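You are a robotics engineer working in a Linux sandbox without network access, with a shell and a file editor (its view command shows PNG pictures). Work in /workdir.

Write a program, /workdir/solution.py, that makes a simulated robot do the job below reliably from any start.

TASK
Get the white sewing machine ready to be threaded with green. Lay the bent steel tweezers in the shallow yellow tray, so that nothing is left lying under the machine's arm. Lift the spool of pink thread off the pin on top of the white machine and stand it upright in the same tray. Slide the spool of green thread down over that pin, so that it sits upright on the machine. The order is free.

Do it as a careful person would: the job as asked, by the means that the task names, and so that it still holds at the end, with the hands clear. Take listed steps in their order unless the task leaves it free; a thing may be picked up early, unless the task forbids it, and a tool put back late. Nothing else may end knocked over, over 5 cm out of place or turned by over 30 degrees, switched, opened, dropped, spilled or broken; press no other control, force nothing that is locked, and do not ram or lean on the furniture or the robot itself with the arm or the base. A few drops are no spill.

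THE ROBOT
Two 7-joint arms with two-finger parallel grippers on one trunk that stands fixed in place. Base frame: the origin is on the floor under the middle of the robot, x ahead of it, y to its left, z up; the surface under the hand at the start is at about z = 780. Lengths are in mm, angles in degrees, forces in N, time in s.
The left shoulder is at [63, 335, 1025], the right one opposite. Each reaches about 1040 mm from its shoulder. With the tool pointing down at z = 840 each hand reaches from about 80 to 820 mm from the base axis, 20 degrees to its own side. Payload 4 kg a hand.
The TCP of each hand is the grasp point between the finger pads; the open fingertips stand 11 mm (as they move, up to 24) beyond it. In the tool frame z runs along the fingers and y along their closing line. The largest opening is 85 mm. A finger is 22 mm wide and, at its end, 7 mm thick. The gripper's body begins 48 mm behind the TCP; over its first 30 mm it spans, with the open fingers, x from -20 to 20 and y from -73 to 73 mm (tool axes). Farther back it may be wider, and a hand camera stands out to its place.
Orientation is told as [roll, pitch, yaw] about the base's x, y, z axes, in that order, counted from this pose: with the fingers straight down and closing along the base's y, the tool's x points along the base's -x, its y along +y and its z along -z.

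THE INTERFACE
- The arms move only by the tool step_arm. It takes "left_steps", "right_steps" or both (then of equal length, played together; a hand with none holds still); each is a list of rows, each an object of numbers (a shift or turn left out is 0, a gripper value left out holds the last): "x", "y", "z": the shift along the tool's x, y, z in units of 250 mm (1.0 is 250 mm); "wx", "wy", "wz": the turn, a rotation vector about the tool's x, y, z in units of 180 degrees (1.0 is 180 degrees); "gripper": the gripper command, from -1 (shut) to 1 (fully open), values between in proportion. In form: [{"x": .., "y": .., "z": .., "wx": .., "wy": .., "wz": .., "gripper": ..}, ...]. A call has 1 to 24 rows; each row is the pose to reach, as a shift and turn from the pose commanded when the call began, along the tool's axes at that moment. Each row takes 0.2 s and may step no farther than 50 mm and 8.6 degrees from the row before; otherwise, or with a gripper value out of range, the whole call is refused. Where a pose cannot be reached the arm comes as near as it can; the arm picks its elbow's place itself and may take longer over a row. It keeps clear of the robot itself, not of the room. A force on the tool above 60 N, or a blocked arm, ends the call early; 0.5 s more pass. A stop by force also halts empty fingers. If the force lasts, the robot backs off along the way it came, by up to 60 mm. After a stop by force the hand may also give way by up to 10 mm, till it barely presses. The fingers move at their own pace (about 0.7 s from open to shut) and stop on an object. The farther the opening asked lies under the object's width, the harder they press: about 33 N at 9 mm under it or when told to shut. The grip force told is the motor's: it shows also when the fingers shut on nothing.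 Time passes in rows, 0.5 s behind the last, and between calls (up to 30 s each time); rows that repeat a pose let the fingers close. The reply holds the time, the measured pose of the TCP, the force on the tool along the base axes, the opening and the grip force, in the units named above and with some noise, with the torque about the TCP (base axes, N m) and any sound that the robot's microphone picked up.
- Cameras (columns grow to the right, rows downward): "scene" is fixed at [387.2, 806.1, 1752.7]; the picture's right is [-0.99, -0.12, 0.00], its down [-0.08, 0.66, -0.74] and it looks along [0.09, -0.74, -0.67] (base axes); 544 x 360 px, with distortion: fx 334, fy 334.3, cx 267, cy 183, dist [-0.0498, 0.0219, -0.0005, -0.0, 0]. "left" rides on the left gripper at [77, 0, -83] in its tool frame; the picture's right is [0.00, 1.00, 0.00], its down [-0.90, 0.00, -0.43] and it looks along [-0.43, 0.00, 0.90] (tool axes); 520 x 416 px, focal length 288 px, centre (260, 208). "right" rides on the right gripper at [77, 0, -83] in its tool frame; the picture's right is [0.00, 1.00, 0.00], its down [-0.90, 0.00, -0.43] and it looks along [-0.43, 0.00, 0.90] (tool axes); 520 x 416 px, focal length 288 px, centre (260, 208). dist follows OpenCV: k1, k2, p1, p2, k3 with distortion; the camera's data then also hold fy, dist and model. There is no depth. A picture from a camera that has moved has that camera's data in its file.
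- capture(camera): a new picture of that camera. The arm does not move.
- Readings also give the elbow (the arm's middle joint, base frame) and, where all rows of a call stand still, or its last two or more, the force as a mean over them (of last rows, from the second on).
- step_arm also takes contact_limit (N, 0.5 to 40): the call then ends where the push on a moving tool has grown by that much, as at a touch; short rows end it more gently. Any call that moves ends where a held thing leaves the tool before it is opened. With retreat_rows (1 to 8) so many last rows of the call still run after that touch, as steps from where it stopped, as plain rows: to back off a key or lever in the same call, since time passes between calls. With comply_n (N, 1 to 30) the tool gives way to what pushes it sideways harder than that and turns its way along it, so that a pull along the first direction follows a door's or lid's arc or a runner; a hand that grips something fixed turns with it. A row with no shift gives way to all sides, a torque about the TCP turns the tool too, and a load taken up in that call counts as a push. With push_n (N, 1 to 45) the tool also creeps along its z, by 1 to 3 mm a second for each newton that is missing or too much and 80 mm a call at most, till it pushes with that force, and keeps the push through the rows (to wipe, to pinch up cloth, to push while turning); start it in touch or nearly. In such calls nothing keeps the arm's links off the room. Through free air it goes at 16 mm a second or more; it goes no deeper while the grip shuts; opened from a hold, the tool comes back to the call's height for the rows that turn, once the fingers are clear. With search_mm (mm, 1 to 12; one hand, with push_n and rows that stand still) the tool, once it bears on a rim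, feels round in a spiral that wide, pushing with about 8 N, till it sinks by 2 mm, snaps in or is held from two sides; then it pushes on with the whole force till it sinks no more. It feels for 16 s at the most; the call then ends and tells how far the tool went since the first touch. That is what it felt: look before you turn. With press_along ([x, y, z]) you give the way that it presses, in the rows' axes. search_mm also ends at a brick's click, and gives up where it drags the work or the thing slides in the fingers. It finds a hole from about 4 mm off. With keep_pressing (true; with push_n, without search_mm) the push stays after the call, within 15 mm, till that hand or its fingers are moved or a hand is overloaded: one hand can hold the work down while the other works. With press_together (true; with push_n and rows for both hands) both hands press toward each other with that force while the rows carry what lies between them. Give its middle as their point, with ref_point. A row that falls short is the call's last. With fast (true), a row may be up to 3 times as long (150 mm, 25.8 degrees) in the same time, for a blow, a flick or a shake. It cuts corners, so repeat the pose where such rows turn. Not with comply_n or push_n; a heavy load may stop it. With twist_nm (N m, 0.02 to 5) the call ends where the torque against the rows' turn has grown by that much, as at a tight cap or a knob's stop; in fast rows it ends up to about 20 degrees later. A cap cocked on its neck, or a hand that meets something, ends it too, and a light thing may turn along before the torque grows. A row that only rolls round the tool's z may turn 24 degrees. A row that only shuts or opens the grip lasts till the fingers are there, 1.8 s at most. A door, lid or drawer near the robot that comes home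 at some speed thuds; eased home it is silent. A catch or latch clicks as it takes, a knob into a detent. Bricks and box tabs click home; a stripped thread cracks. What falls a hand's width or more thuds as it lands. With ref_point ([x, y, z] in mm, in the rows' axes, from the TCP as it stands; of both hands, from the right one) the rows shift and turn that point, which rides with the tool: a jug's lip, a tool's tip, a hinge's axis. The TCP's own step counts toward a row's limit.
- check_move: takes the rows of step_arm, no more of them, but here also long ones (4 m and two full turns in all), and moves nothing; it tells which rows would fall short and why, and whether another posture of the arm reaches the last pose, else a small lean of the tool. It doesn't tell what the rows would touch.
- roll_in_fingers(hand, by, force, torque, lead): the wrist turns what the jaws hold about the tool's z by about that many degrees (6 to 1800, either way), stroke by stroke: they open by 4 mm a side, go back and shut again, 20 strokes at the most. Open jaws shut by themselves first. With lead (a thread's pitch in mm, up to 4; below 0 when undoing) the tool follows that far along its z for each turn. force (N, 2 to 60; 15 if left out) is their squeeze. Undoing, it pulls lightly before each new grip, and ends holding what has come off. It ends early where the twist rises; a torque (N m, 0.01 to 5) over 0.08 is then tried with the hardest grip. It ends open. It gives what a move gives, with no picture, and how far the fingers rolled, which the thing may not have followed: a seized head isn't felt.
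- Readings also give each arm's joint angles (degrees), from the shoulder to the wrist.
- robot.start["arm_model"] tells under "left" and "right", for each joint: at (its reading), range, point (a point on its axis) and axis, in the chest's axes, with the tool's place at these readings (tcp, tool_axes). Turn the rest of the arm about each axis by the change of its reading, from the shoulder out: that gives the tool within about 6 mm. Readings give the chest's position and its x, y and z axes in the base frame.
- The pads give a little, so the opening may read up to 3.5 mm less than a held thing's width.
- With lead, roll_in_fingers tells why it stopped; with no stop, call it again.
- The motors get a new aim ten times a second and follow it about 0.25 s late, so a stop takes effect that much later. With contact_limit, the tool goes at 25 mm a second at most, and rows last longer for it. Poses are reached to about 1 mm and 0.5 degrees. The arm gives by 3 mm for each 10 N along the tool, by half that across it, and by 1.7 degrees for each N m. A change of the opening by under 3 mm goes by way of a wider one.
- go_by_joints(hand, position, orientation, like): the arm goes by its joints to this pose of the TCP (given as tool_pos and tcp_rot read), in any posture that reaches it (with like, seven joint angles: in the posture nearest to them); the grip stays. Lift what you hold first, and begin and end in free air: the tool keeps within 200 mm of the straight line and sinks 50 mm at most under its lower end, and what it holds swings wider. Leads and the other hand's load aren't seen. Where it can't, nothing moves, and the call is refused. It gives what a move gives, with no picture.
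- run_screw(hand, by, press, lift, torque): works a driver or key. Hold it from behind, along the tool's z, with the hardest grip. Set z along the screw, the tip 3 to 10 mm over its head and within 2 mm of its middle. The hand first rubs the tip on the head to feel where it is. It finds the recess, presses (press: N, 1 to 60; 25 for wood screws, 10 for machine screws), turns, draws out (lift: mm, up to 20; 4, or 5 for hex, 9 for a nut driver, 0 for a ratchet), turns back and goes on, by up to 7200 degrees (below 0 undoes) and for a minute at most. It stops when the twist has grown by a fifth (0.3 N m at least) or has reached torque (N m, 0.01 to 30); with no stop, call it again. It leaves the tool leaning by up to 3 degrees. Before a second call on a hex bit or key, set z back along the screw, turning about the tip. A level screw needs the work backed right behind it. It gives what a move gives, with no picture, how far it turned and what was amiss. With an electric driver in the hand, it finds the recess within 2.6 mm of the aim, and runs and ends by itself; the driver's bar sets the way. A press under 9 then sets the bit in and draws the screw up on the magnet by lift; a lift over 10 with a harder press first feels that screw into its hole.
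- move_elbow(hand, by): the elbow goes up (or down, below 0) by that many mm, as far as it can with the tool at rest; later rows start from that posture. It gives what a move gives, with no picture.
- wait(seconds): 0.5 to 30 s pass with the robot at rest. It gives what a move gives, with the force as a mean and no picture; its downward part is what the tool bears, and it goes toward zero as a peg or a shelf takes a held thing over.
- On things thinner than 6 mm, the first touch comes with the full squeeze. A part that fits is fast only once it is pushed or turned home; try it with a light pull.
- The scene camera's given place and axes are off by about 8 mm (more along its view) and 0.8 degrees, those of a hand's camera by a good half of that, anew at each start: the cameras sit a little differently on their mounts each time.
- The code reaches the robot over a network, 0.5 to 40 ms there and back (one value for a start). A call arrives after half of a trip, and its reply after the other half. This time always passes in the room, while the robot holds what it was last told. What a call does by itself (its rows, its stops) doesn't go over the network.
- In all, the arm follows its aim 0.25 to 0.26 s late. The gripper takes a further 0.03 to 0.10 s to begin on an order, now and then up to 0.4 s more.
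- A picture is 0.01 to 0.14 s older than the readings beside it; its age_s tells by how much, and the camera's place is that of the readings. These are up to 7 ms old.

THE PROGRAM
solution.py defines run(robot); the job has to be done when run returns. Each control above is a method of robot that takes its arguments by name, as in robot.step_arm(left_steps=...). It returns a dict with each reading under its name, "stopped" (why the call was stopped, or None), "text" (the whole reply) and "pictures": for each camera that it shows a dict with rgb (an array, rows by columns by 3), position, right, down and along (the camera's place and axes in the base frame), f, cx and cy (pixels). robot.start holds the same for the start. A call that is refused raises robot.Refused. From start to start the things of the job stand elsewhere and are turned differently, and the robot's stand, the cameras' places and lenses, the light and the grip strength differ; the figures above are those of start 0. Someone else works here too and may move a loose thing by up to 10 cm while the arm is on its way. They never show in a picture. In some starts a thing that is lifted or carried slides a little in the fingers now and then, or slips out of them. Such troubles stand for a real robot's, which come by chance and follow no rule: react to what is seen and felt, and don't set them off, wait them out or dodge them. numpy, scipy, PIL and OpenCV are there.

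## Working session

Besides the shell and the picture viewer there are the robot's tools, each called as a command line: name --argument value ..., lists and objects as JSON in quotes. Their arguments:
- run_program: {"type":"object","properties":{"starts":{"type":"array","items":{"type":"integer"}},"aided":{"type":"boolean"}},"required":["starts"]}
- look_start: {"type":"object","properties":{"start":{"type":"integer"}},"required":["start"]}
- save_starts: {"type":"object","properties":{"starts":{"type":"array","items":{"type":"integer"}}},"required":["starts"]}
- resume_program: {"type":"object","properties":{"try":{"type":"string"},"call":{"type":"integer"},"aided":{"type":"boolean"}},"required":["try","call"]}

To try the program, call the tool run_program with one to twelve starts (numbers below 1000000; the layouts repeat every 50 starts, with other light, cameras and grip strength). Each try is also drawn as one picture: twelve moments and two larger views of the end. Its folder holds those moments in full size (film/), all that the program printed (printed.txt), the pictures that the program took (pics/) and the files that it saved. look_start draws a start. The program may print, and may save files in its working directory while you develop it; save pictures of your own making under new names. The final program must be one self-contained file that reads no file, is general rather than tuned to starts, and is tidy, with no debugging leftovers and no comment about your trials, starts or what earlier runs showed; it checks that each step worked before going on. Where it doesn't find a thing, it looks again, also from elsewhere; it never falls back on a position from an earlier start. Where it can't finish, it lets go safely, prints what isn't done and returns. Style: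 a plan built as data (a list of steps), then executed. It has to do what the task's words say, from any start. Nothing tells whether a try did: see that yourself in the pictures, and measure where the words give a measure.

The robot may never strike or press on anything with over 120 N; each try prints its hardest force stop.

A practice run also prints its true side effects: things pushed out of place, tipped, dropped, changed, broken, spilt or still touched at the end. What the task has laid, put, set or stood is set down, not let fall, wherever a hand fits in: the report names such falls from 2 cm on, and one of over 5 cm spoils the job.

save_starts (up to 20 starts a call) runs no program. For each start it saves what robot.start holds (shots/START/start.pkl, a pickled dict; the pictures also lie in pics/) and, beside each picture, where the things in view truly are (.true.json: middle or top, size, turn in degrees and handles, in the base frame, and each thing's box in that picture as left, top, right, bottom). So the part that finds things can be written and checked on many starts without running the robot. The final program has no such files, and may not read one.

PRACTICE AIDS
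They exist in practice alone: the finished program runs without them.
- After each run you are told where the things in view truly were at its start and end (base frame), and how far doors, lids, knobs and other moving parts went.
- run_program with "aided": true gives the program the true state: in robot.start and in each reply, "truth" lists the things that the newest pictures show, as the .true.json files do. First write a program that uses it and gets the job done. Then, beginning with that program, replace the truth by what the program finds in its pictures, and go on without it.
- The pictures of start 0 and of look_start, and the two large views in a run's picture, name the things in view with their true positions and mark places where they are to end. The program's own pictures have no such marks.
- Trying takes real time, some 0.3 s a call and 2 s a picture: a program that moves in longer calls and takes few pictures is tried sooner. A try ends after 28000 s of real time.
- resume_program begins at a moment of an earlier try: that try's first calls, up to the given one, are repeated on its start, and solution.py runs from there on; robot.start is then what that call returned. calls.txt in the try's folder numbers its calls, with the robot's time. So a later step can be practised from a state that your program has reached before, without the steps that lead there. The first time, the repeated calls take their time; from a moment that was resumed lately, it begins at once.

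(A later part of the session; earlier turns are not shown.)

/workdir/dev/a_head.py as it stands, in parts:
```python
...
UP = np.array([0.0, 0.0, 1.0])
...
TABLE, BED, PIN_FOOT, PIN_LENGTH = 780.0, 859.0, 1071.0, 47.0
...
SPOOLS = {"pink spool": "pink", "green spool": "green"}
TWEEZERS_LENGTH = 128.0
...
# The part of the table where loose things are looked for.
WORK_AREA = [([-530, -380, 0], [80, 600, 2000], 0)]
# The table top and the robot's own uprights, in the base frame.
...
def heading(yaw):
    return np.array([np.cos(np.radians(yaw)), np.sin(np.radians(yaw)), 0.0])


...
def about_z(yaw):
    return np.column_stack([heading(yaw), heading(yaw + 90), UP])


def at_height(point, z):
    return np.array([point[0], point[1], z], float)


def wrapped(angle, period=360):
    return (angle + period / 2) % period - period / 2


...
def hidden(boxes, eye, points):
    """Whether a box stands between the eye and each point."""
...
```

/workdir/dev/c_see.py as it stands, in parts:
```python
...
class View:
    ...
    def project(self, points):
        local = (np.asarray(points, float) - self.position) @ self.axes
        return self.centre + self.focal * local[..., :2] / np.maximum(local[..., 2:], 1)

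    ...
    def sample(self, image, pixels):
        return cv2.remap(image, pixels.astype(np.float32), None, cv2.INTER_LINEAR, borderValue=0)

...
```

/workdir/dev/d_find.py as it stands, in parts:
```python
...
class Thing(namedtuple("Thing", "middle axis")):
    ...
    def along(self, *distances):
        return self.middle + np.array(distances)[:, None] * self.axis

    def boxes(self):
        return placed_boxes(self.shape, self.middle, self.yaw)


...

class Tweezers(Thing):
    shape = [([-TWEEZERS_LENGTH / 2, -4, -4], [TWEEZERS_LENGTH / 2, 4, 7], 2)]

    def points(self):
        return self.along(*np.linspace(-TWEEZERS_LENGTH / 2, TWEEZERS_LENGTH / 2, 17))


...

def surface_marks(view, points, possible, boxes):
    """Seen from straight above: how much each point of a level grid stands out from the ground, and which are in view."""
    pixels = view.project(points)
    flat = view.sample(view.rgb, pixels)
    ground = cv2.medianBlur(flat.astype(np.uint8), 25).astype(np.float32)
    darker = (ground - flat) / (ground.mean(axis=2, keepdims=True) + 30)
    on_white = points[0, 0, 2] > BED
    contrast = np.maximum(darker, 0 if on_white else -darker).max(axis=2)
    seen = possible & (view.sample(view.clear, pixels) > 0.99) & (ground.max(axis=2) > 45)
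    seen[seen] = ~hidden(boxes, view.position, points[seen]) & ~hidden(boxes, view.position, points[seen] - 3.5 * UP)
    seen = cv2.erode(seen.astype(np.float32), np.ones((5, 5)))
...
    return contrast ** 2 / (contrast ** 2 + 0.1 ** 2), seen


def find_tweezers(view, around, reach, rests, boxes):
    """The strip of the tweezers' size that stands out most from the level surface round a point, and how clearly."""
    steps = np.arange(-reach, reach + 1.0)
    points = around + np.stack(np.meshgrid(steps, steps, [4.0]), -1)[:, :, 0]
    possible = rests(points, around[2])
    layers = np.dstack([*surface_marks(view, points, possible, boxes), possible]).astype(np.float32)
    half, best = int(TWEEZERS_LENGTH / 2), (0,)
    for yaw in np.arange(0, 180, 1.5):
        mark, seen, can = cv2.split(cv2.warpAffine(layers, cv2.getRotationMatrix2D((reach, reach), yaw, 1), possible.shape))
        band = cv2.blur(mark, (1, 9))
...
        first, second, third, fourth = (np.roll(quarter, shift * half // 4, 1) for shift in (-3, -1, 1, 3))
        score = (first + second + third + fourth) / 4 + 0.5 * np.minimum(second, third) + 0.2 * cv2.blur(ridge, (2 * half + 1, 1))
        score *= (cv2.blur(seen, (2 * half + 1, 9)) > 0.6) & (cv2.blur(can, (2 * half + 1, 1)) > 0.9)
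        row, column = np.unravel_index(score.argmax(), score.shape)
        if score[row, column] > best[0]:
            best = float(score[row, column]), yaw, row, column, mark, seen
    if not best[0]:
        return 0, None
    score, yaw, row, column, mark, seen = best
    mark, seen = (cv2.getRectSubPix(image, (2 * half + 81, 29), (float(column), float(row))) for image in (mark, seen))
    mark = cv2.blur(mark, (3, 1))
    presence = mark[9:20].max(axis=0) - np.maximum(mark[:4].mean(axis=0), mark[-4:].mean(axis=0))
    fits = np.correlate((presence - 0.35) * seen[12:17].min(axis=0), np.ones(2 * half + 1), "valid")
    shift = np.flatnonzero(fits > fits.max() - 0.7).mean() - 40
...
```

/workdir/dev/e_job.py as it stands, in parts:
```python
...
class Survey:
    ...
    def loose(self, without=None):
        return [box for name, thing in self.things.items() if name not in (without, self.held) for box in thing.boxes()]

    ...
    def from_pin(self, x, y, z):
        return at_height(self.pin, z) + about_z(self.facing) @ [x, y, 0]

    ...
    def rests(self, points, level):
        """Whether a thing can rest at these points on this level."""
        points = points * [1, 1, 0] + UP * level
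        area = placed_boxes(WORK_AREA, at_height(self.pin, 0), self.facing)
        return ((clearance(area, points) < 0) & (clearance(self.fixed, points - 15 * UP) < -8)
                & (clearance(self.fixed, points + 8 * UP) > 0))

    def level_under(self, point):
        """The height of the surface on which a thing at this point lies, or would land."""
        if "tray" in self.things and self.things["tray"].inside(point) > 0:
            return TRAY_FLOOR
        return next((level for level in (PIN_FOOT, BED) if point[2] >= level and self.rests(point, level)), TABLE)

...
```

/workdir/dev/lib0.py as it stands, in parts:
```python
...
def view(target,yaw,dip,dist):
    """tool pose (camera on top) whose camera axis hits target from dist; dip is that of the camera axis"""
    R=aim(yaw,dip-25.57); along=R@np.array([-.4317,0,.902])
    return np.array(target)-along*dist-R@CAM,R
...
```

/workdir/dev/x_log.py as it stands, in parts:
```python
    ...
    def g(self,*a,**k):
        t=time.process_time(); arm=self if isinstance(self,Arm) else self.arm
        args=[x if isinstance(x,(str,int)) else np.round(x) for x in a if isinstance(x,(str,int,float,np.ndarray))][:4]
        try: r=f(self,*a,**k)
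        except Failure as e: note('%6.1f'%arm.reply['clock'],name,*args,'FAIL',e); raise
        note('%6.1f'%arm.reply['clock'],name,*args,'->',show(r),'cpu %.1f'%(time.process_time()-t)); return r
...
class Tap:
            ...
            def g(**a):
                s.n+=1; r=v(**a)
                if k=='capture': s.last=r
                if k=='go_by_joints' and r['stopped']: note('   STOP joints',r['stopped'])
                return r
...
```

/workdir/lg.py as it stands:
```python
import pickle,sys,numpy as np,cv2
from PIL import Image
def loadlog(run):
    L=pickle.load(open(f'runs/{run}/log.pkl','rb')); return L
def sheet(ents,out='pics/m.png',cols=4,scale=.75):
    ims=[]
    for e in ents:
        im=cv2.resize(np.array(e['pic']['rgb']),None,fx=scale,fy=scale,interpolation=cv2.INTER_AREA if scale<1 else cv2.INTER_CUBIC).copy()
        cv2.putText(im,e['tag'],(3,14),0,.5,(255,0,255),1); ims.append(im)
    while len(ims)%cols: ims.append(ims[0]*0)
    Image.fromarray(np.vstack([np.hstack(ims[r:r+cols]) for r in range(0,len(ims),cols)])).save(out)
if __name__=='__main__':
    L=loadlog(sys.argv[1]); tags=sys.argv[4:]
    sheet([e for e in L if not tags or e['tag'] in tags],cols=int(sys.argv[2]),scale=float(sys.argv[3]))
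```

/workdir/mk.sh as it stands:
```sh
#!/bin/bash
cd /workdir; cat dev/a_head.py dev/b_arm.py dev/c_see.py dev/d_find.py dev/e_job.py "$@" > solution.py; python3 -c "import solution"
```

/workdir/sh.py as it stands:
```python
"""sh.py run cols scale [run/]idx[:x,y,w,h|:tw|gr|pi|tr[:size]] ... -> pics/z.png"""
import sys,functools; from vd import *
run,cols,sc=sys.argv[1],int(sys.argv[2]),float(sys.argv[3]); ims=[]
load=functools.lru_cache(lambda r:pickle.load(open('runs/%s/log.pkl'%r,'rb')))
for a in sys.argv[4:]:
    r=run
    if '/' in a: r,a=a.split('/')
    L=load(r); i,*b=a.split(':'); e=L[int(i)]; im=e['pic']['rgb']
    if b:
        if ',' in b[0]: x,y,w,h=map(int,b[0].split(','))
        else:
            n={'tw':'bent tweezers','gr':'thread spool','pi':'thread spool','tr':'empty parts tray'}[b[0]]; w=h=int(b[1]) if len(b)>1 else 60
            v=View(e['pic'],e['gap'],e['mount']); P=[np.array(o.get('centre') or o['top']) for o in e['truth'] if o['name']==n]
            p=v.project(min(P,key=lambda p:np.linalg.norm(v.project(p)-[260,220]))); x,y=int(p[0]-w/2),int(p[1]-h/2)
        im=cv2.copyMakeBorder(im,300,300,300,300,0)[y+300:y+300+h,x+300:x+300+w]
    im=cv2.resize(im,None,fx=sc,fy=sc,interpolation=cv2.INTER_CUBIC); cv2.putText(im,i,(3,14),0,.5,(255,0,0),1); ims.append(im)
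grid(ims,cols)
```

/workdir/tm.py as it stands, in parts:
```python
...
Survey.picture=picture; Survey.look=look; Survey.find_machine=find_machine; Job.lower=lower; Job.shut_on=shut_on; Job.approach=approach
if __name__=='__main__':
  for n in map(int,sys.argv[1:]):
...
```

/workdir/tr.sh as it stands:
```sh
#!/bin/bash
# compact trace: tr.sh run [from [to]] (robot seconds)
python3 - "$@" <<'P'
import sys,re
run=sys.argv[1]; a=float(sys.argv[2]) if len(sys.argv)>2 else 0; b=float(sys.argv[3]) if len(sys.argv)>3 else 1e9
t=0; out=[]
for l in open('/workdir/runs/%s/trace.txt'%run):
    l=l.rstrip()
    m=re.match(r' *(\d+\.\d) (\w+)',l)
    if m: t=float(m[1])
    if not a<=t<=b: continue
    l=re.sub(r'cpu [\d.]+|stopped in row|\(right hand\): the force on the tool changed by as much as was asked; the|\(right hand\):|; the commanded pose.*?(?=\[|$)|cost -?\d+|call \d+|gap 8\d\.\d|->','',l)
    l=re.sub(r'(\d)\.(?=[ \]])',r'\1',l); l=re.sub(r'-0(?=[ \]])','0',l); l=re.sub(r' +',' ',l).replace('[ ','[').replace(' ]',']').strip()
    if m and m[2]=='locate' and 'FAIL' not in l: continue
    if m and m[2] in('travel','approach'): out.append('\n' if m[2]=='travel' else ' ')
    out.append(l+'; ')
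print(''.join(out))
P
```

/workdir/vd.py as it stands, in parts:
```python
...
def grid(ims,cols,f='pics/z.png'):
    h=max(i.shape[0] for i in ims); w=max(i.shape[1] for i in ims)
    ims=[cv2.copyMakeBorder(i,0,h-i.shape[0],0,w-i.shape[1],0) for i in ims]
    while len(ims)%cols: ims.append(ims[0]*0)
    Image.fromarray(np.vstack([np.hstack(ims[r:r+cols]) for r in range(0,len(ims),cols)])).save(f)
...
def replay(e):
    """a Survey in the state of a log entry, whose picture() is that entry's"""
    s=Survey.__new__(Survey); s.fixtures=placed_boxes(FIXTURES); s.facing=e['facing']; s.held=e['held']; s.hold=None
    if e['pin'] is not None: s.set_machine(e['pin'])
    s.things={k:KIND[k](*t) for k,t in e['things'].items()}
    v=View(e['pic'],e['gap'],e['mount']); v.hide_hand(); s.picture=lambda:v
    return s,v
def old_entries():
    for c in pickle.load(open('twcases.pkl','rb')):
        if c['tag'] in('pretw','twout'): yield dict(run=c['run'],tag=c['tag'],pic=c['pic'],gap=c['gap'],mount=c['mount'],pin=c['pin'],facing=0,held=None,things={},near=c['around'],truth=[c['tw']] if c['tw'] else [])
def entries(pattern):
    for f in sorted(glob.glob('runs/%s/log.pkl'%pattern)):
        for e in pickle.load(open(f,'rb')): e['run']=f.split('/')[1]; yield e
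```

View /workdir/pics/z.png

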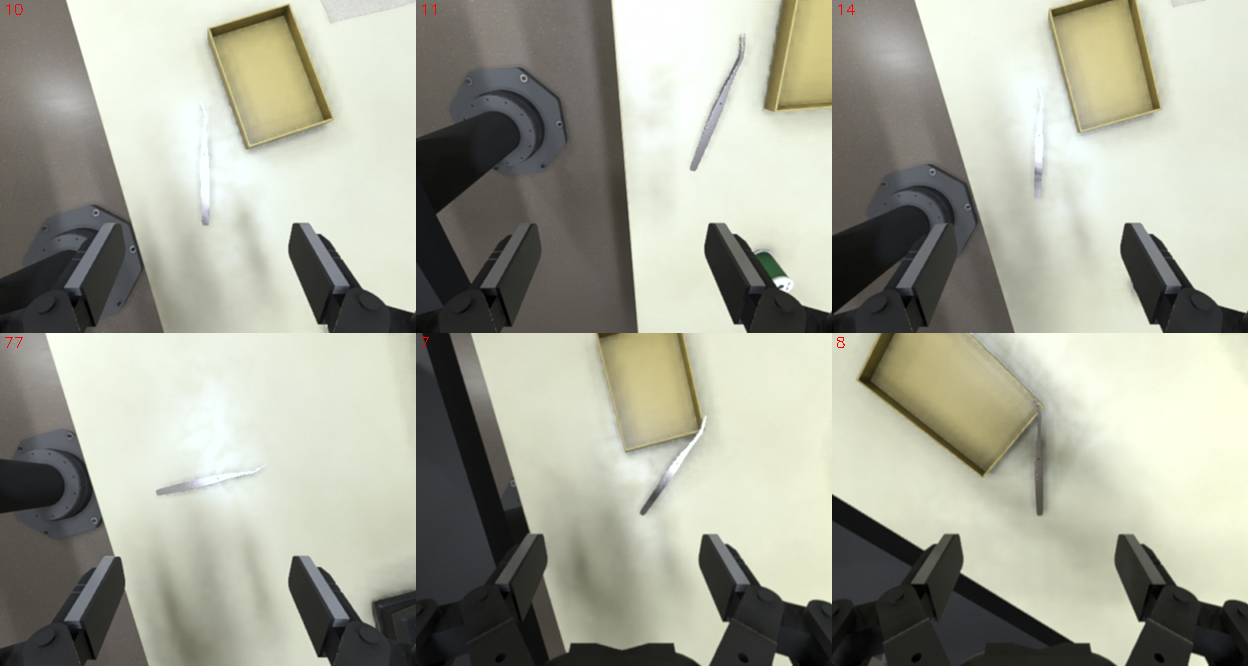

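```bash
cd /workdir && rm pics/z.png; python3 sh.py 022_start9 4 1.6 7:tw:190 8:tw:190 10:tw:190 11:tw:190 13:tw:190 14:tw:190 16:tw:190 022_start8/11:tw:190 6:165,60,190,190 9:165,20,190,190 12:165,20,190,190 022_start13/66:165,20,190,190; ls pics/z.png
```

```text
pics/z.png
```

View /workdir/pics/z.png

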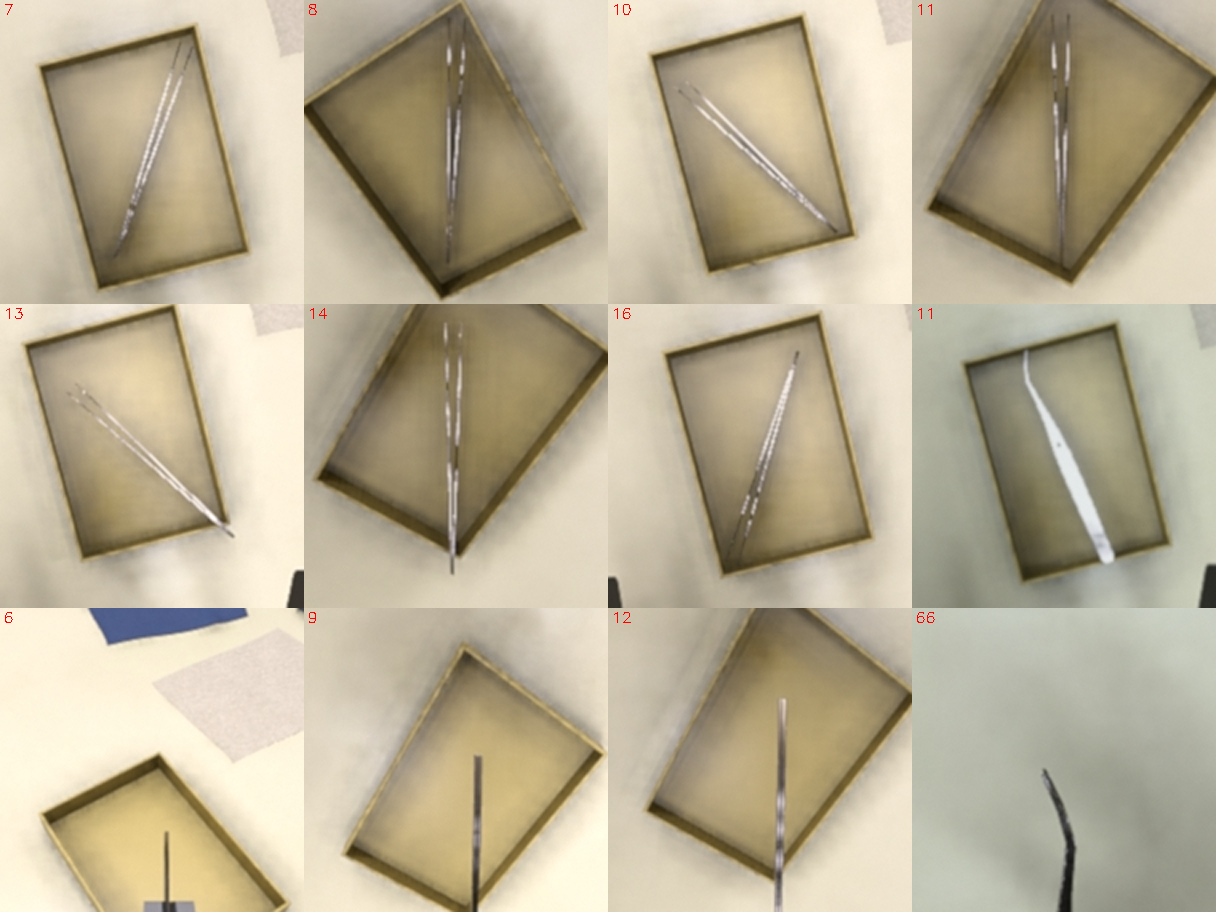

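```bash
cd /workdir
cat > tv6.py <<'E'
from vd import *
import sys
def strip(view,tw,side,reach=104):
    points=tw.along(*np.arange(-reach,reach+.1,.5))+np.arange(-9,9.1,.5)[:,None,None]*side
    px=view.project(points); return view.sample(view.rgb,px),view.sample(view.clear,px)
def presence(rgb,K=1.5):
    lg=cv2.GaussianBlur(np.log(rgb+30),(0,0),sigmaX=2.5,sigmaY=1)
    dy,dx=np.gradient(lg,axis=(0,1))
    e=np.maximum(0,np.abs(dy).max(2)-K*np.abs(dx).max(2))
    return e
if __name__=='__main__':
  ims=[]
  for a in sys.argv[1:]:
    r,i=a.split('/'); e=pickle.load(open('runs/022_start%s/log.pkl'%r,'rb'))[int(i)]
    s,v=replay(e); t=[o for o in e['truth'] if o['name']=='bent tweezers'][0]
    tw=Tweezers(np.array(t['centre']),heading(t['yaw']))
    if e['held'] is None and t['centre'][2]<792: tw=tw._replace(middle=at_height(tw.middle,784.5))
    rgb,cl=strip(v,tw,np.cross(UP,tw.axis)); p=presence(rgb)
    prof=np.clip(p.max(0)/.1,0,1); g=(np.arange(30)[::-1,None]<prof*30)*255.
    im=np.vstack([rgb,np.dstack([np.clip(p*2550,0,255)]*3),np.dstack([g,g,g*0+(1-cl.min(0))*200])]).astype(np.uint8)
    im[:,[80,336]]=(255,0,0); cv2.putText(im,a,(3,14),0,.45,(255,0,0),1); ims.append(im)
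  grid(ims,3)
E
rm pics/z.png; python3 tv6.py 9/4 9/5 8/5 9/7 9/8 9/10 9/11 9/13 9/14 9/16 8/7 8/8 8/11 13/10 13/11 13/14 13/77 13/57 9/9 9/12 13/66 13/60 13/69 9/15; ls pics/z.png
```

```text
pics/z.png
```

View /workdir/pics/z.png

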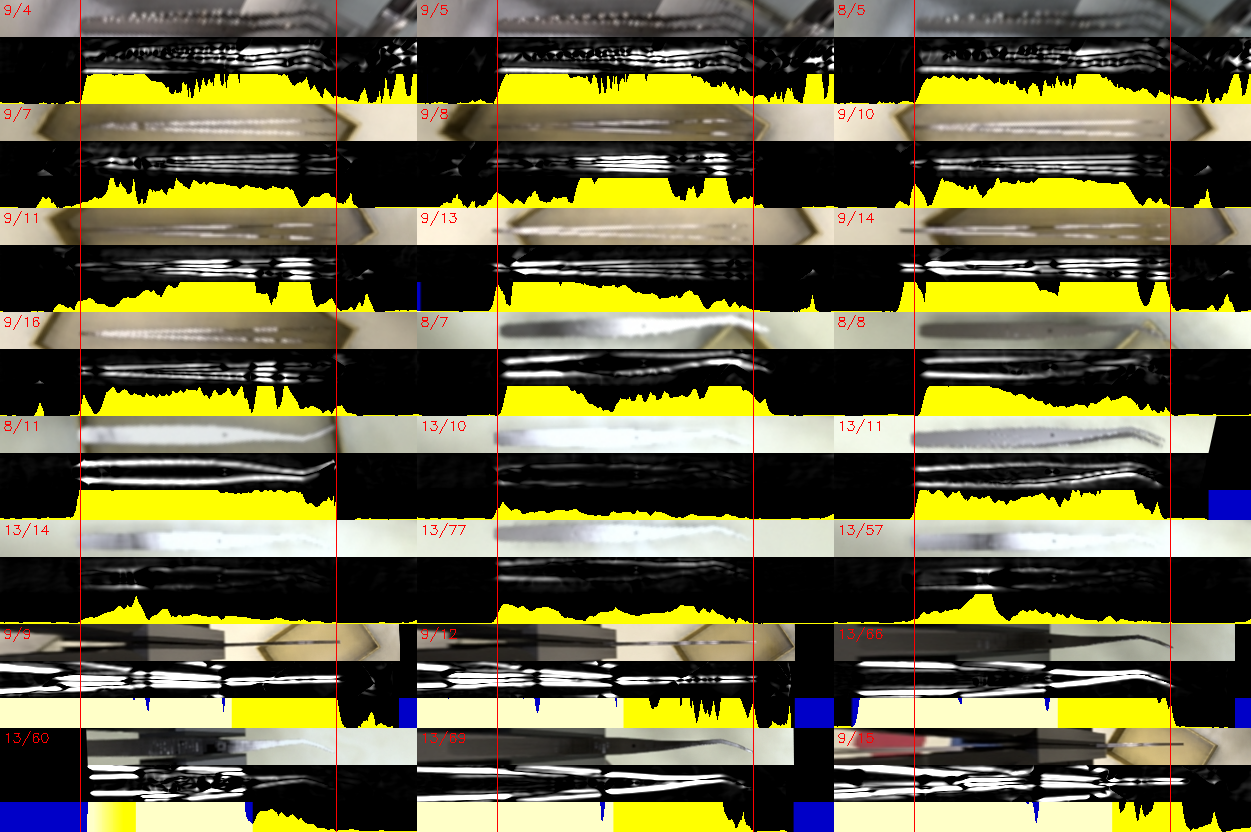

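```bash
cd /workdir && python3 - <<'E'
f='dev/d_find.py'; s=open(f).read()
s=s[:s.index('def surface_marks')]+'''def surface_marks(view, points, possible, boxes):
    """Seen from straight above: how much each point of a level grid stands out from the ground, and which are in view."""
    pixels = view.project(points)
    flat = view.sample(view.rgb, pixels)
    ground = cv2.medianBlur(flat.astype(np.uint8), 25).astype(np.float32)
    darker = (ground - flat) / (ground.mean(axis=2, keepdims=True) + 30)
    seen = possible & (view.sample(view.clear, pixels) > 0.99) & (ground.max(axis=2) > 45)
    seen[seen] = ~hidden(boxes, view.position, points[seen]) & ~hidden(boxes, view.position, points[seen] - 3.5 * UP)
    if points[0, 0, 2] > BED:
        contrast = darker.max(axis=2).clip(0)
    else:
        tint, ground_tint = (np.ptp(image, axis=2) / (image.max(axis=2) + 30) for image in (flat, ground))
        contrast = np.abs(darker).max(axis=2) * (tint < ground_tint + 0.1)
        seen &= cv2.erode(ground[..., 1], np.ones((5, 5))) > 0.6 * cv2.dilate(ground[..., 1], np.ones((5, 5)))
    seen = cv2.erode(seen.astype(np.float32), np.ones((5, 5)))
    contrast = cv2.morphologyEx(contrast * seen, cv2.MORPH_CLOSE, np.ones((7, 7)))     # glints leave holes
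    return contrast ** 2 / (contrast ** 2 + 0.1 ** 2), seen


def fit_ends(view, tweezers, sideways, boxes=()):
    """Slide the tweezers along their line to where the picture shows edges that run with it."""
    steps = np.arange(-TWEEZERS_LENGTH / 2 - 40, TWEEZERS_LENGTH / 2 + 40.1, 0.5)
    points = tweezers.along(*steps) + np.arange(-9, 9.1, 0.5)[:, None, None] * sideways
    pixels = view.project(points)
    strip = cv2.GaussianBlur(np.log(view.sample(view.rgb, pixels) + 30), (0, 0), sigmaX=2.5, sigmaY=1)
    across, along = (np.abs(slope).max(axis=2) for slope in np.gradient(strip, axis=(0, 1)))
    edges = (across - 1.5 * along).clip(0).max(axis=0)
    seen = (view.sample(view.clear, pixels) * ~hidden(boxes, view.position, points)).min(axis=0) > 0.99
    if seen.sum() < 40:
        return tweezers
    typical = np.percentile(edges[seen], 85) * PA + PB
    fits = np.correlate((edges / (edges + typical) - 0.5) * seen, np.ones(int(2 * TWEEZERS_LENGTH) + 1), "valid")
    return Tweezers(tweezers.along(np.flatnonzero(fits > fits.max() - PC).mean() / 2 - 40)[0], tweezers.axis)


def find_tweezers(view, around, reach, rests, boxes):
    """The strip of the tweezers' size that stands out most from the level surface round a point, and how clearly."""
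    steps = np.arange(-reach, reach + 1.0)
    points = around + np.stack(np.meshgrid(steps, steps, [4.0]), -1)[:, :, 0]
    possible = rests(points, around[2])
    layers = np.dstack([*surface_marks(view, points, possible, boxes), possible]).astype(np.float32)
    half, best = int(TWEEZERS_LENGTH / 2), (0, None)
    for yaw in np.arange(0, 180, 1.5):
        mark, seen, can = cv2.split(cv2.warpAffine(layers, cv2.getRotationMatrix2D((reach, reach), yaw, 1), possible.shape))
        band = cv2.blur(mark, (1, 9))
        ridge = band - np.maximum(np.roll(band, 13, 0), np.roll(band, -13, 0))
        quarter = cv2.blur(np.minimum(ridge, 0.6), (half // 2 + 1, 3))
        before, *parts, after = (np.roll(quarter, shift * half // 4, 1) for shift in (-6, -3, -1, 1, 3, 6))
        score = np.mean(parts, axis=0) + 0.5 * np.minimum(*parts[1:3]) + 0.2 * cv2.blur(ridge, (2 * half + 1, 1))
        score -= PD * np.maximum(before, after).clip(0)
        score *= (cv2.blur(seen, (2 * half + 1, 9)) > 0.6) & (cv2.blur(can, (2 * half + 1, 1)) > 0.9)
        row, column = np.unravel_index(score.argmax(), score.shape)
        if score[row, column] > best[0]:
            best = float(score[row, column]), Tweezers(around + about_z(yaw) @ [column - reach, row - reach, 4], heading(yaw))
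    return best
import os
PA,PB,PC,PD=[float(os.environ.get(k,d)) for k,d in (('PA',.15),('PB',.003),('PC',1),('PD',.5))]
'''
open(f,'w').write(s)
E
cat > tv2.py <<'E'
"""tweezers finder on logs; caches the coarse stage with CACHE=1"""
import vd
from vd import *
import sys,os
E=(list(old_entries()) if 'old' in sys.argv else [])+[e for p in sys.argv[1:] for e in entries(p) if e.get('near') is not None or e['held']=='tweezers']
C=pickle.load(open('tv2.pkl','rb')) if os.environ.get('CACHE') else {}
def go(show):
  last=None; errs=[]
  for e in E:
    s,v=replay(e); tw=[o for o in e['truth'] if o['name']=='bent tweezers']; tw=tw[0] if tw else None; k=e['run'],e['tag']
    if e['held']:
        if not tw or abs(e['pose'][1][:,0]@heading(tw['yaw']))<.8: continue
        f=fit_ends(v,Tweezers(np.array(tw['centre'])+heading(tw['yaw'])*9,heading(tw['yaw'])),v.tool_rot[:,1]); sc=1; o='%sH'%e['tag']
    else:
        around=at_height(e['near'],s.level_under(e['near']))
        if k not in C: C[k]=find_tweezers(v,around,150,s.rests,s.fixed+s.loose('tweezers'))
        sc,f=C[k]; o='%s%s %.2f'%(e['tag'],'B' if around[2]==BED else '',sc)
        if f: f=fit_ends(v,f,np.cross(UP,f.axis),s.fixed+[b for n in SPOOLS if n in s.things for b in s.things[n].boxes()])
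    if tw and f and sc>.15 and e['tag']!='twout':
        d=about_z(tw['yaw']).T@(f.middle-tw['centre']); o+=' [%d %d] %d'%(*np.round(d[:2]),wrapped(f.yaw-tw['yaw'],180))
        if abs(d[1])<15: errs.append(d[0])
    if show:
        if e['run']!=last: print('\n' if e['run'][:3] not in('019','012') else '',e['run'],end=' ')
        last=e['run']; print(o,end=' | ')
  errs=np.abs(errs); print('\n'*show,vd.PA,vd.PB,vd.PC,len(errs),'mean %.2f p90 %.1f max %.1f'%(errs.mean(),np.percentile(errs,90),errs.max()))
if os.environ.get('SWEEP'):
    for vd.PA in(.08,.15,.25,.4):
        for vd.PB in(0,.003,.006):
            for vd.PC in(.5,2): go(False)
else: go(True)
pickle.dump(C,open('tv2.pkl','wb'))
E
sed -i 's/^class Tweezers(Thing):/class Tweezers(Thing):/' dev/d_find.py; time python3 tv2.py old '021*' '022*'
```

```text
 019_start3 pretwB 0.90 [2 0] 0 | twoutB 0.21 |  019_start0 pretwB 0.92 [0 1] 0 | twoutB 0.25 |  019_start4 pretwB 0.89 [0 0] 1 | twoutB 0.26 |  019_start8 pretwB 0.84 [1 0] 0 | twoutB 0.27 |  019_start9 pretwB 0.90 [0 1] 0 | twoutB 0.30 |  019_start13 pretwB 0.90 [-1 4] 0 | twoutB 0.30 |  012_start3 pretwB 0.90 [2 0] 0 | twoutB 0.22 | 
 021_start3 4B 0.84 [3 0] 0 | 5B 0.86 [2 0] 0 | 7 0.89 [4 2] 1 | 19 0.80 [6 2] 0 | 
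 022_start13 4B 0.90 [-3 4] 0 | 5B 0.90 [0 4] 1 | 6 0.07 | 7B 0.80 [-6 3] 1 | 8B 0.75 [-4 3] 1 | 9 0.77 [-4 -2] -2 | 10 0.29 [-3 -2] -2 | 11 1.01 [-3 1] -1 | 12 0.44 [-6 -2] -4 | 13 1.01 [-3 1] -1 | 14 0.49 [-1 -2] -4 | 15 1.02 [-2 1] -1 | 16 0.26 [-83 74] 3 | 17 1.01 [-2 1] -1 | 18 0.33 [-56 80] 8 | 19 0.60 [-2 3] -2 | 20 0.49 [-48 86] 12 | 21 1.02 [-2 1] -1 | 22 0.30 [-59 78] 6 | 23 1.02 [-2 1] -1 | 24 0.49 [-40 88] 12 | 41 0.50 [-2 4] -2 | 42 0.57 [-44 88] 14 | 43 1.03 [-2 1] -1 | 44 0.30 [-15 -2] -7 | 45 0.74 [0 2] -1 | 46 0.54 [-4 0] -2 | 47 1.03 [-2 1] -1 | 48 0.26 [-16 -1] -5 | 49 0.75 [0 2] -1 | 50 0.35 [-16 -3] -7 | 51 0.56 [-2 2] -1 | 52 0.48 [-10 0] -5 | 53 0.59 [-58 85] 15 | 54 1.03 [-2 1] -1 | 55 0.33 [-13 -3] -7 | 56 0.71 [-2 2] -2 | 57 0.56 [-8 0] -4 | 58 0.77 [-1 -1] -2 | 59 0.64 [-2 0] -2 | 60H [-9 0] 0 | 61 0.74 [-3 -1] -1 | 64 0.71 [-4 -2] -2 | 65 0.97 [-2 0] -1 | 66H [-1 0] 0 | 67 0.57 [-11 -1] -1 | 68 1.00 [-4 0] -1 | 69H [-14 0] 0 | 70 0.64 [-9 -2] -3 | 71 1.00 [-3 -1] -1 | 72 0.65 [-7 -2] -2 | 73 1.00 [-3 0] -1 | 74H [-4 0] 0 | 75 0.64 [-6 -5] -4 | 76 0.81 [-2 -2] -1 | 77 0.64 [-141 2] -86 | 
 022_start4 4B 0.91 [-1 1] 0 | 5B 0.89 [-1 0] 0 | 7 0.91 [5 1] 1 | 19 0.93 [3 0] 1 | 
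 022_start8 4B 0.70 [1 2] 0 | 5B 0.85 [2 1] 1 | 7 0.86 [4 -1] -2 | 8 0.78 [1 -1] -1 | 9 0.73 [1 2] 0 | 10 0.71 [3 -1] -2 | 11 0.91 [-2 0] 0 | 33 0.86 [-1 0] 0 | 
 022_start9 4B 0.74 [1 1] 0 | 5B 0.86 [-1 2] 0 | 7 0.86 [5 2] 1 | 8 0.68 [-2 1] 0 | 9H [1 0] 0 | 10 0.86 [-2 3] 0 | 11 0.69 [-1 2] 1 | 12H [1 0] 0 | 13 0.72 [-5 2] 0 | 14 0.81 [-8 1] 0 | 15H [7 0] 0 | 16 0.79 [2 4] 0 | 30 0.68 [1 3] 1 | 
 0.15 0.003 1.0 84 mean 5.33 p90 9.1 max 141.4
real	2m43.274s
user	2m39.382s
sys	0m4.052s
```

```bash
cd /workdir && cat > tv4.py <<'E'
from vd import *
import sys
ims=[]
for a in sys.argv[1:]:
    r,i=a.split('/'); e=pickle.load(open(glob.glob('runs/%s/log.pkl'%r)[0],'rb'))[int(i)]
    s,v=replay(e); around=at_height(e['near'],s.level_under(e['near'])); steps=np.arange(-150,151.)
    points=around+np.stack(np.meshgrid(steps,steps,[4.]),-1)[:,:,0]; B=s.fixed+s.loose('tweezers')
    m,seen=surface_marks(v,points,s.rests(points,around[2]),B); sc,f=find_tweezers(v,around,150,s.rests,B)
    a1=v.sample(v.rgb,v.project(points)).astype(np.uint8); a2=(np.dstack([m*255,m*255,m*255+(1-seen)*90]).clip(0,255)).astype(np.uint8)
    for p in f.along(-64,64) if f else []: cv2.circle(a2,tuple(int(x) for x in (p-around+150)[:2]),3,(0,255,0),-1)
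    cv2.putText(a2,'%s %.2f'%(i,sc),(3,14),0,.5,(255,0,0),1); ims.append(np.vstack([a1,a2]))
grid(ims,4)
E
rm pics/z.png; python3 tv4.py 022_start13/{77,42,20,10}; ls pics/z.png
```

```text
pics/z.png
```

View /workdir/pics/z.png

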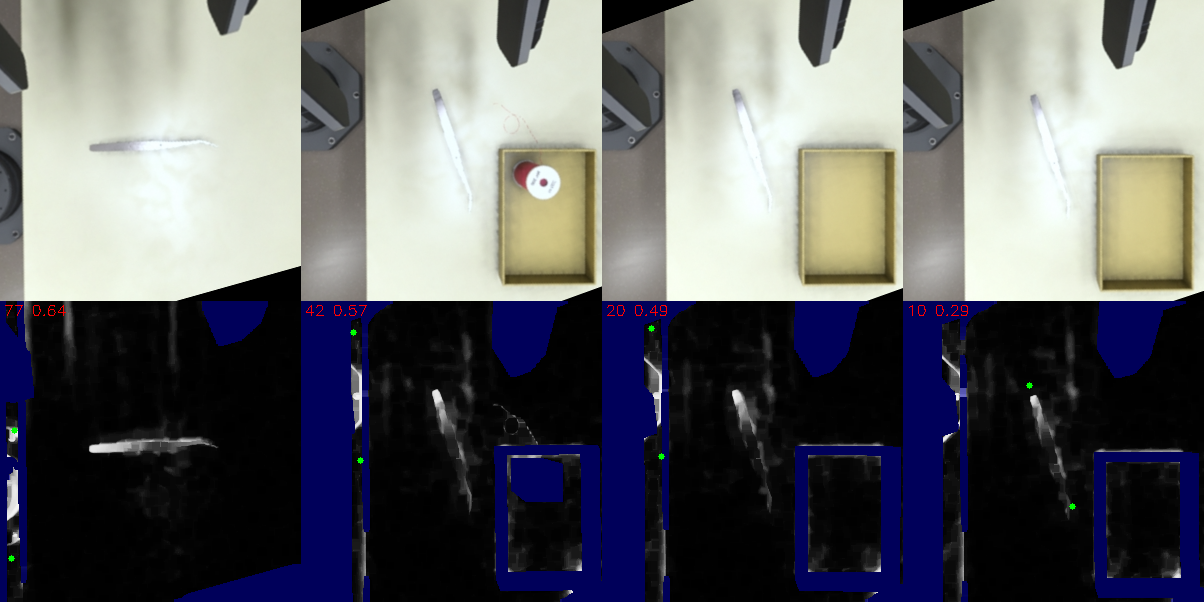

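```bash
cd /workdir && python3 - <<'E'
from vd import *
for r in ('021_start3','022_start4','022_start8','022_start9','022_start13'):
    L=pickle.load(open('runs/%s/log.pkl'%r,'rb')); out=[]
    for e in L[2:4]:
        s,v=replay(e); xs=np.arange(-600,-420.)
        for y in (150,300,400):
            p=np.array([s.from_pin(x,y,TABLE) for x in xs]); g=v.sample(v.rgb[...,1],v.project(p)[None])[0]; ok=v.sample(v.clear,v.project(p)[None])[0]>.99
            d=(g[2:]-g[:-2])*ok[2:]*ok[:-2]
            if d.max()>30: out.append(xs[1+d.argmax()])
    print(r,L[3]['pin'],L[3]['facing'],out)
E
```

```text
021_start3 [ 755.86 -204.08 1071.  ] -4.263256414560601e-13 [np.float64(-518.0), np.float64(-519.0), np.float64(-520.0), np.float64(-517.0), np.float64(-518.0)]
022_start4 [ 755.73 -105.42 1071.  ] 0.599999999999568 [np.float64(-511.0), np.float64(-509.0), np.float64(-508.0), np.float64(-508.0)]
022_start8 [ 753.79 -204.38 1071.  ] 0.29999999999957083 [np.float64(-513.0), np.float64(-512.0), np.float64(-512.0), np.float64(-511.0), np.float64(-510.0)]
022_start9 [ 704.02 -156.05 1071.  ] 0.599999999999568 [np.float64(-513.0), np.float64(-531.0), np.float64(-511.0), np.float64(-511.0), np.float64(-510.0)]
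022_start13 [ 994.76 -153.1  1071.  ] -0.3000000000004235 [np.float64(-509.0), np.float64(-511.0), np.float64(-511.0), np.float64(-508.0), np.float64(-508.0)]
```

```bash
cd /workdir && python3 - <<'E'
def sub(f,a,b):
    s=open(f).read(); assert s.count(a)==1,(f,a,s.count(a)); open(f,'w').write(s.replace(a,b))
sub('dev/a_head.py','([-530, -380, 0], [80, 600, 2000], 0)','([-506, -380, 0], [80, 600, 2000], 0)')
sub('dev/d_find.py','''        seen &= cv2.erode(ground[..., 1], np.ones((5, 5))) > 0.6 * cv2.dilate(ground[..., 1], np.ones((5, 5)))
''','')
sub('tv2.py',"if not tw or abs(e['pose'][1][:,0]@heading(tw['yaw']))<.8: continue","continue")
sub('tv2.py',"if abs(d[1])<15: errs","if abs(d[1])<15 and sc>.45: errs")
E
python3 tv2.py old '021*' '022*' | grep 022_start13; CACHE=1 SWEEP=1 python3 tv2.py old '021*' '022*'
```

```text
 022_start13 4B 0.90 [-3 4] 0 | 5B 0.90 [0 4] 1 | 6 0.07 | 7B 0.80 [-6 3] 1 | 8B 0.75 [-4 3] 1 | 9 0.77 [-4 -2] -2 | 10 0.29 [-3 -2] -2 | 11 1.01 [-3 1] -1 | 12 0.44 [-6 -2] -4 | 13 1.01 [-3 1] -1 | 14 0.49 [-1 -2] -4 | 15 1.02 [-2 1] -1 | 16 0.24 [-20 -3] -5 | 17 1.01 [-2 1] -1 | 18 0.25 [16 -82] -73 | 19 0.59 [-2 3] -2 | 20 0.32 [-17 -3] -7 | 21 1.02 [-2 1] -1 | 22 0.27 [-31 -2] -8 | 23 1.02 [-2 1] -1 | 24 0.47 [-9 -1] -5 | 41 0.50 [-2 4] -2 | 42 0.35 [-14 -2] -7 | 43 1.03 [-2 1] -1 | 44 0.30 [-15 -2] -7 | 45 0.74 [0 2] -1 | 46 0.54 [-4 0] -2 | 47 1.03 [-2 1] -1 | 48 0.26 [-16 -1] -5 | 49 0.75 [0 2] -1 | 50 0.35 [-16 -3] -7 | 51 0.57 [-2 2] -1 | 52 0.48 [-10 0] -5 | 53 0.15 [0 -4] 5 | 54 1.03 [-2 1] -1 | 55 0.33 [-13 -3] -7 | 56 0.71 [-2 1] -1 | 57 0.56 [-8 0] -4 | 58 0.76 [-1 -1] 0 | 59 0.64 [-2 0] -2 | 61 0.74 [-3 -1] -1 | 64 0.71 [-4 -2] -2 | 65 0.97 [-2 0] -1 | 67 0.57 [-11 -1] -1 | 68 1.00 [-4 0] -1 | 70 0.64 [-9 -2] -3 | 71 1.00 [-3 -1]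 -1 | 72 0.65 [-7 -2] -2 | 73 1.00 [-3 0] -1 | 75 0.64 [-6 -5] -4 | 76 0.81 [-2 -2] -1 | 77 0.58 [-3 -5] -1 | 
 0.08 0 0.5 72 mean 3.23 p90 6.5 max 13.6
 0.08 0 2 72 mean 3.31 p90 5.9 max 11.5
 0.08 0.003 0.5 72 mean 3.07 p90 6.5 max 13.8
 0.08 0.003 2 72 mean 3.17 p90 5.9 max 11.3
 0.08 0.006 0.5 72 mean 3.03 p90 6.7 max 13.8
 0.08 0.006 2 72 mean 3.11 p90 5.8 max 11.5
 0.15 0 0.5 72 mean 3.06 p90 6.8 max 13.8
 0.15 0 2 72 mean 3.11 p90 5.8 max 11.3
 0.15 0.003 0.5 72 mean 3.03 p90 6.7 max 13.8
 0.15 0.003 2 72 mean 3.14 p90 5.8 max 11.3
 0.15 0.006 0.5 72 mean 3.04 p90 7.0 max 13.8
 0.15 0.006 2 72 mean 3.20 p90 5.8 max 11.8
 0.25 0 0.5 72 mean 3.13 p90 7.0 max 13.8
 0.25 0 2 72 mean 3.31 p90 6.0 max 11.5
 0.25 0.003 0.5 72 mean 3.17 p90 7.0 max 13.8
 0.25 0.003 2 72 mean 3.41 p90 6.1 max 11.8
 0.25 0.006 0.5 72 mean 3.23 p90 7.0 max 13.8
 0.25 0.006 2 72 mean 3.60 p90 6.1 max 12.0
 0.4 0 0.5 72 mean 3.41 p90 7.0 max 14.1
 0.4 0 2 72 mean 4.06 p90 6.9 max 11.9
 0.4 0.003 0.5 72 mean 3.50 p90 7.0 max 14.1
 0.4 0.003 2 72 mean 4.64 p90 9.1 max 20.1
 0.4 0.006 0.5 72 mean 4.02 p90 8.0 max 21.2
 0.4 0.006 2 72 mean 5.01 p90 9.1 max 30.5
```

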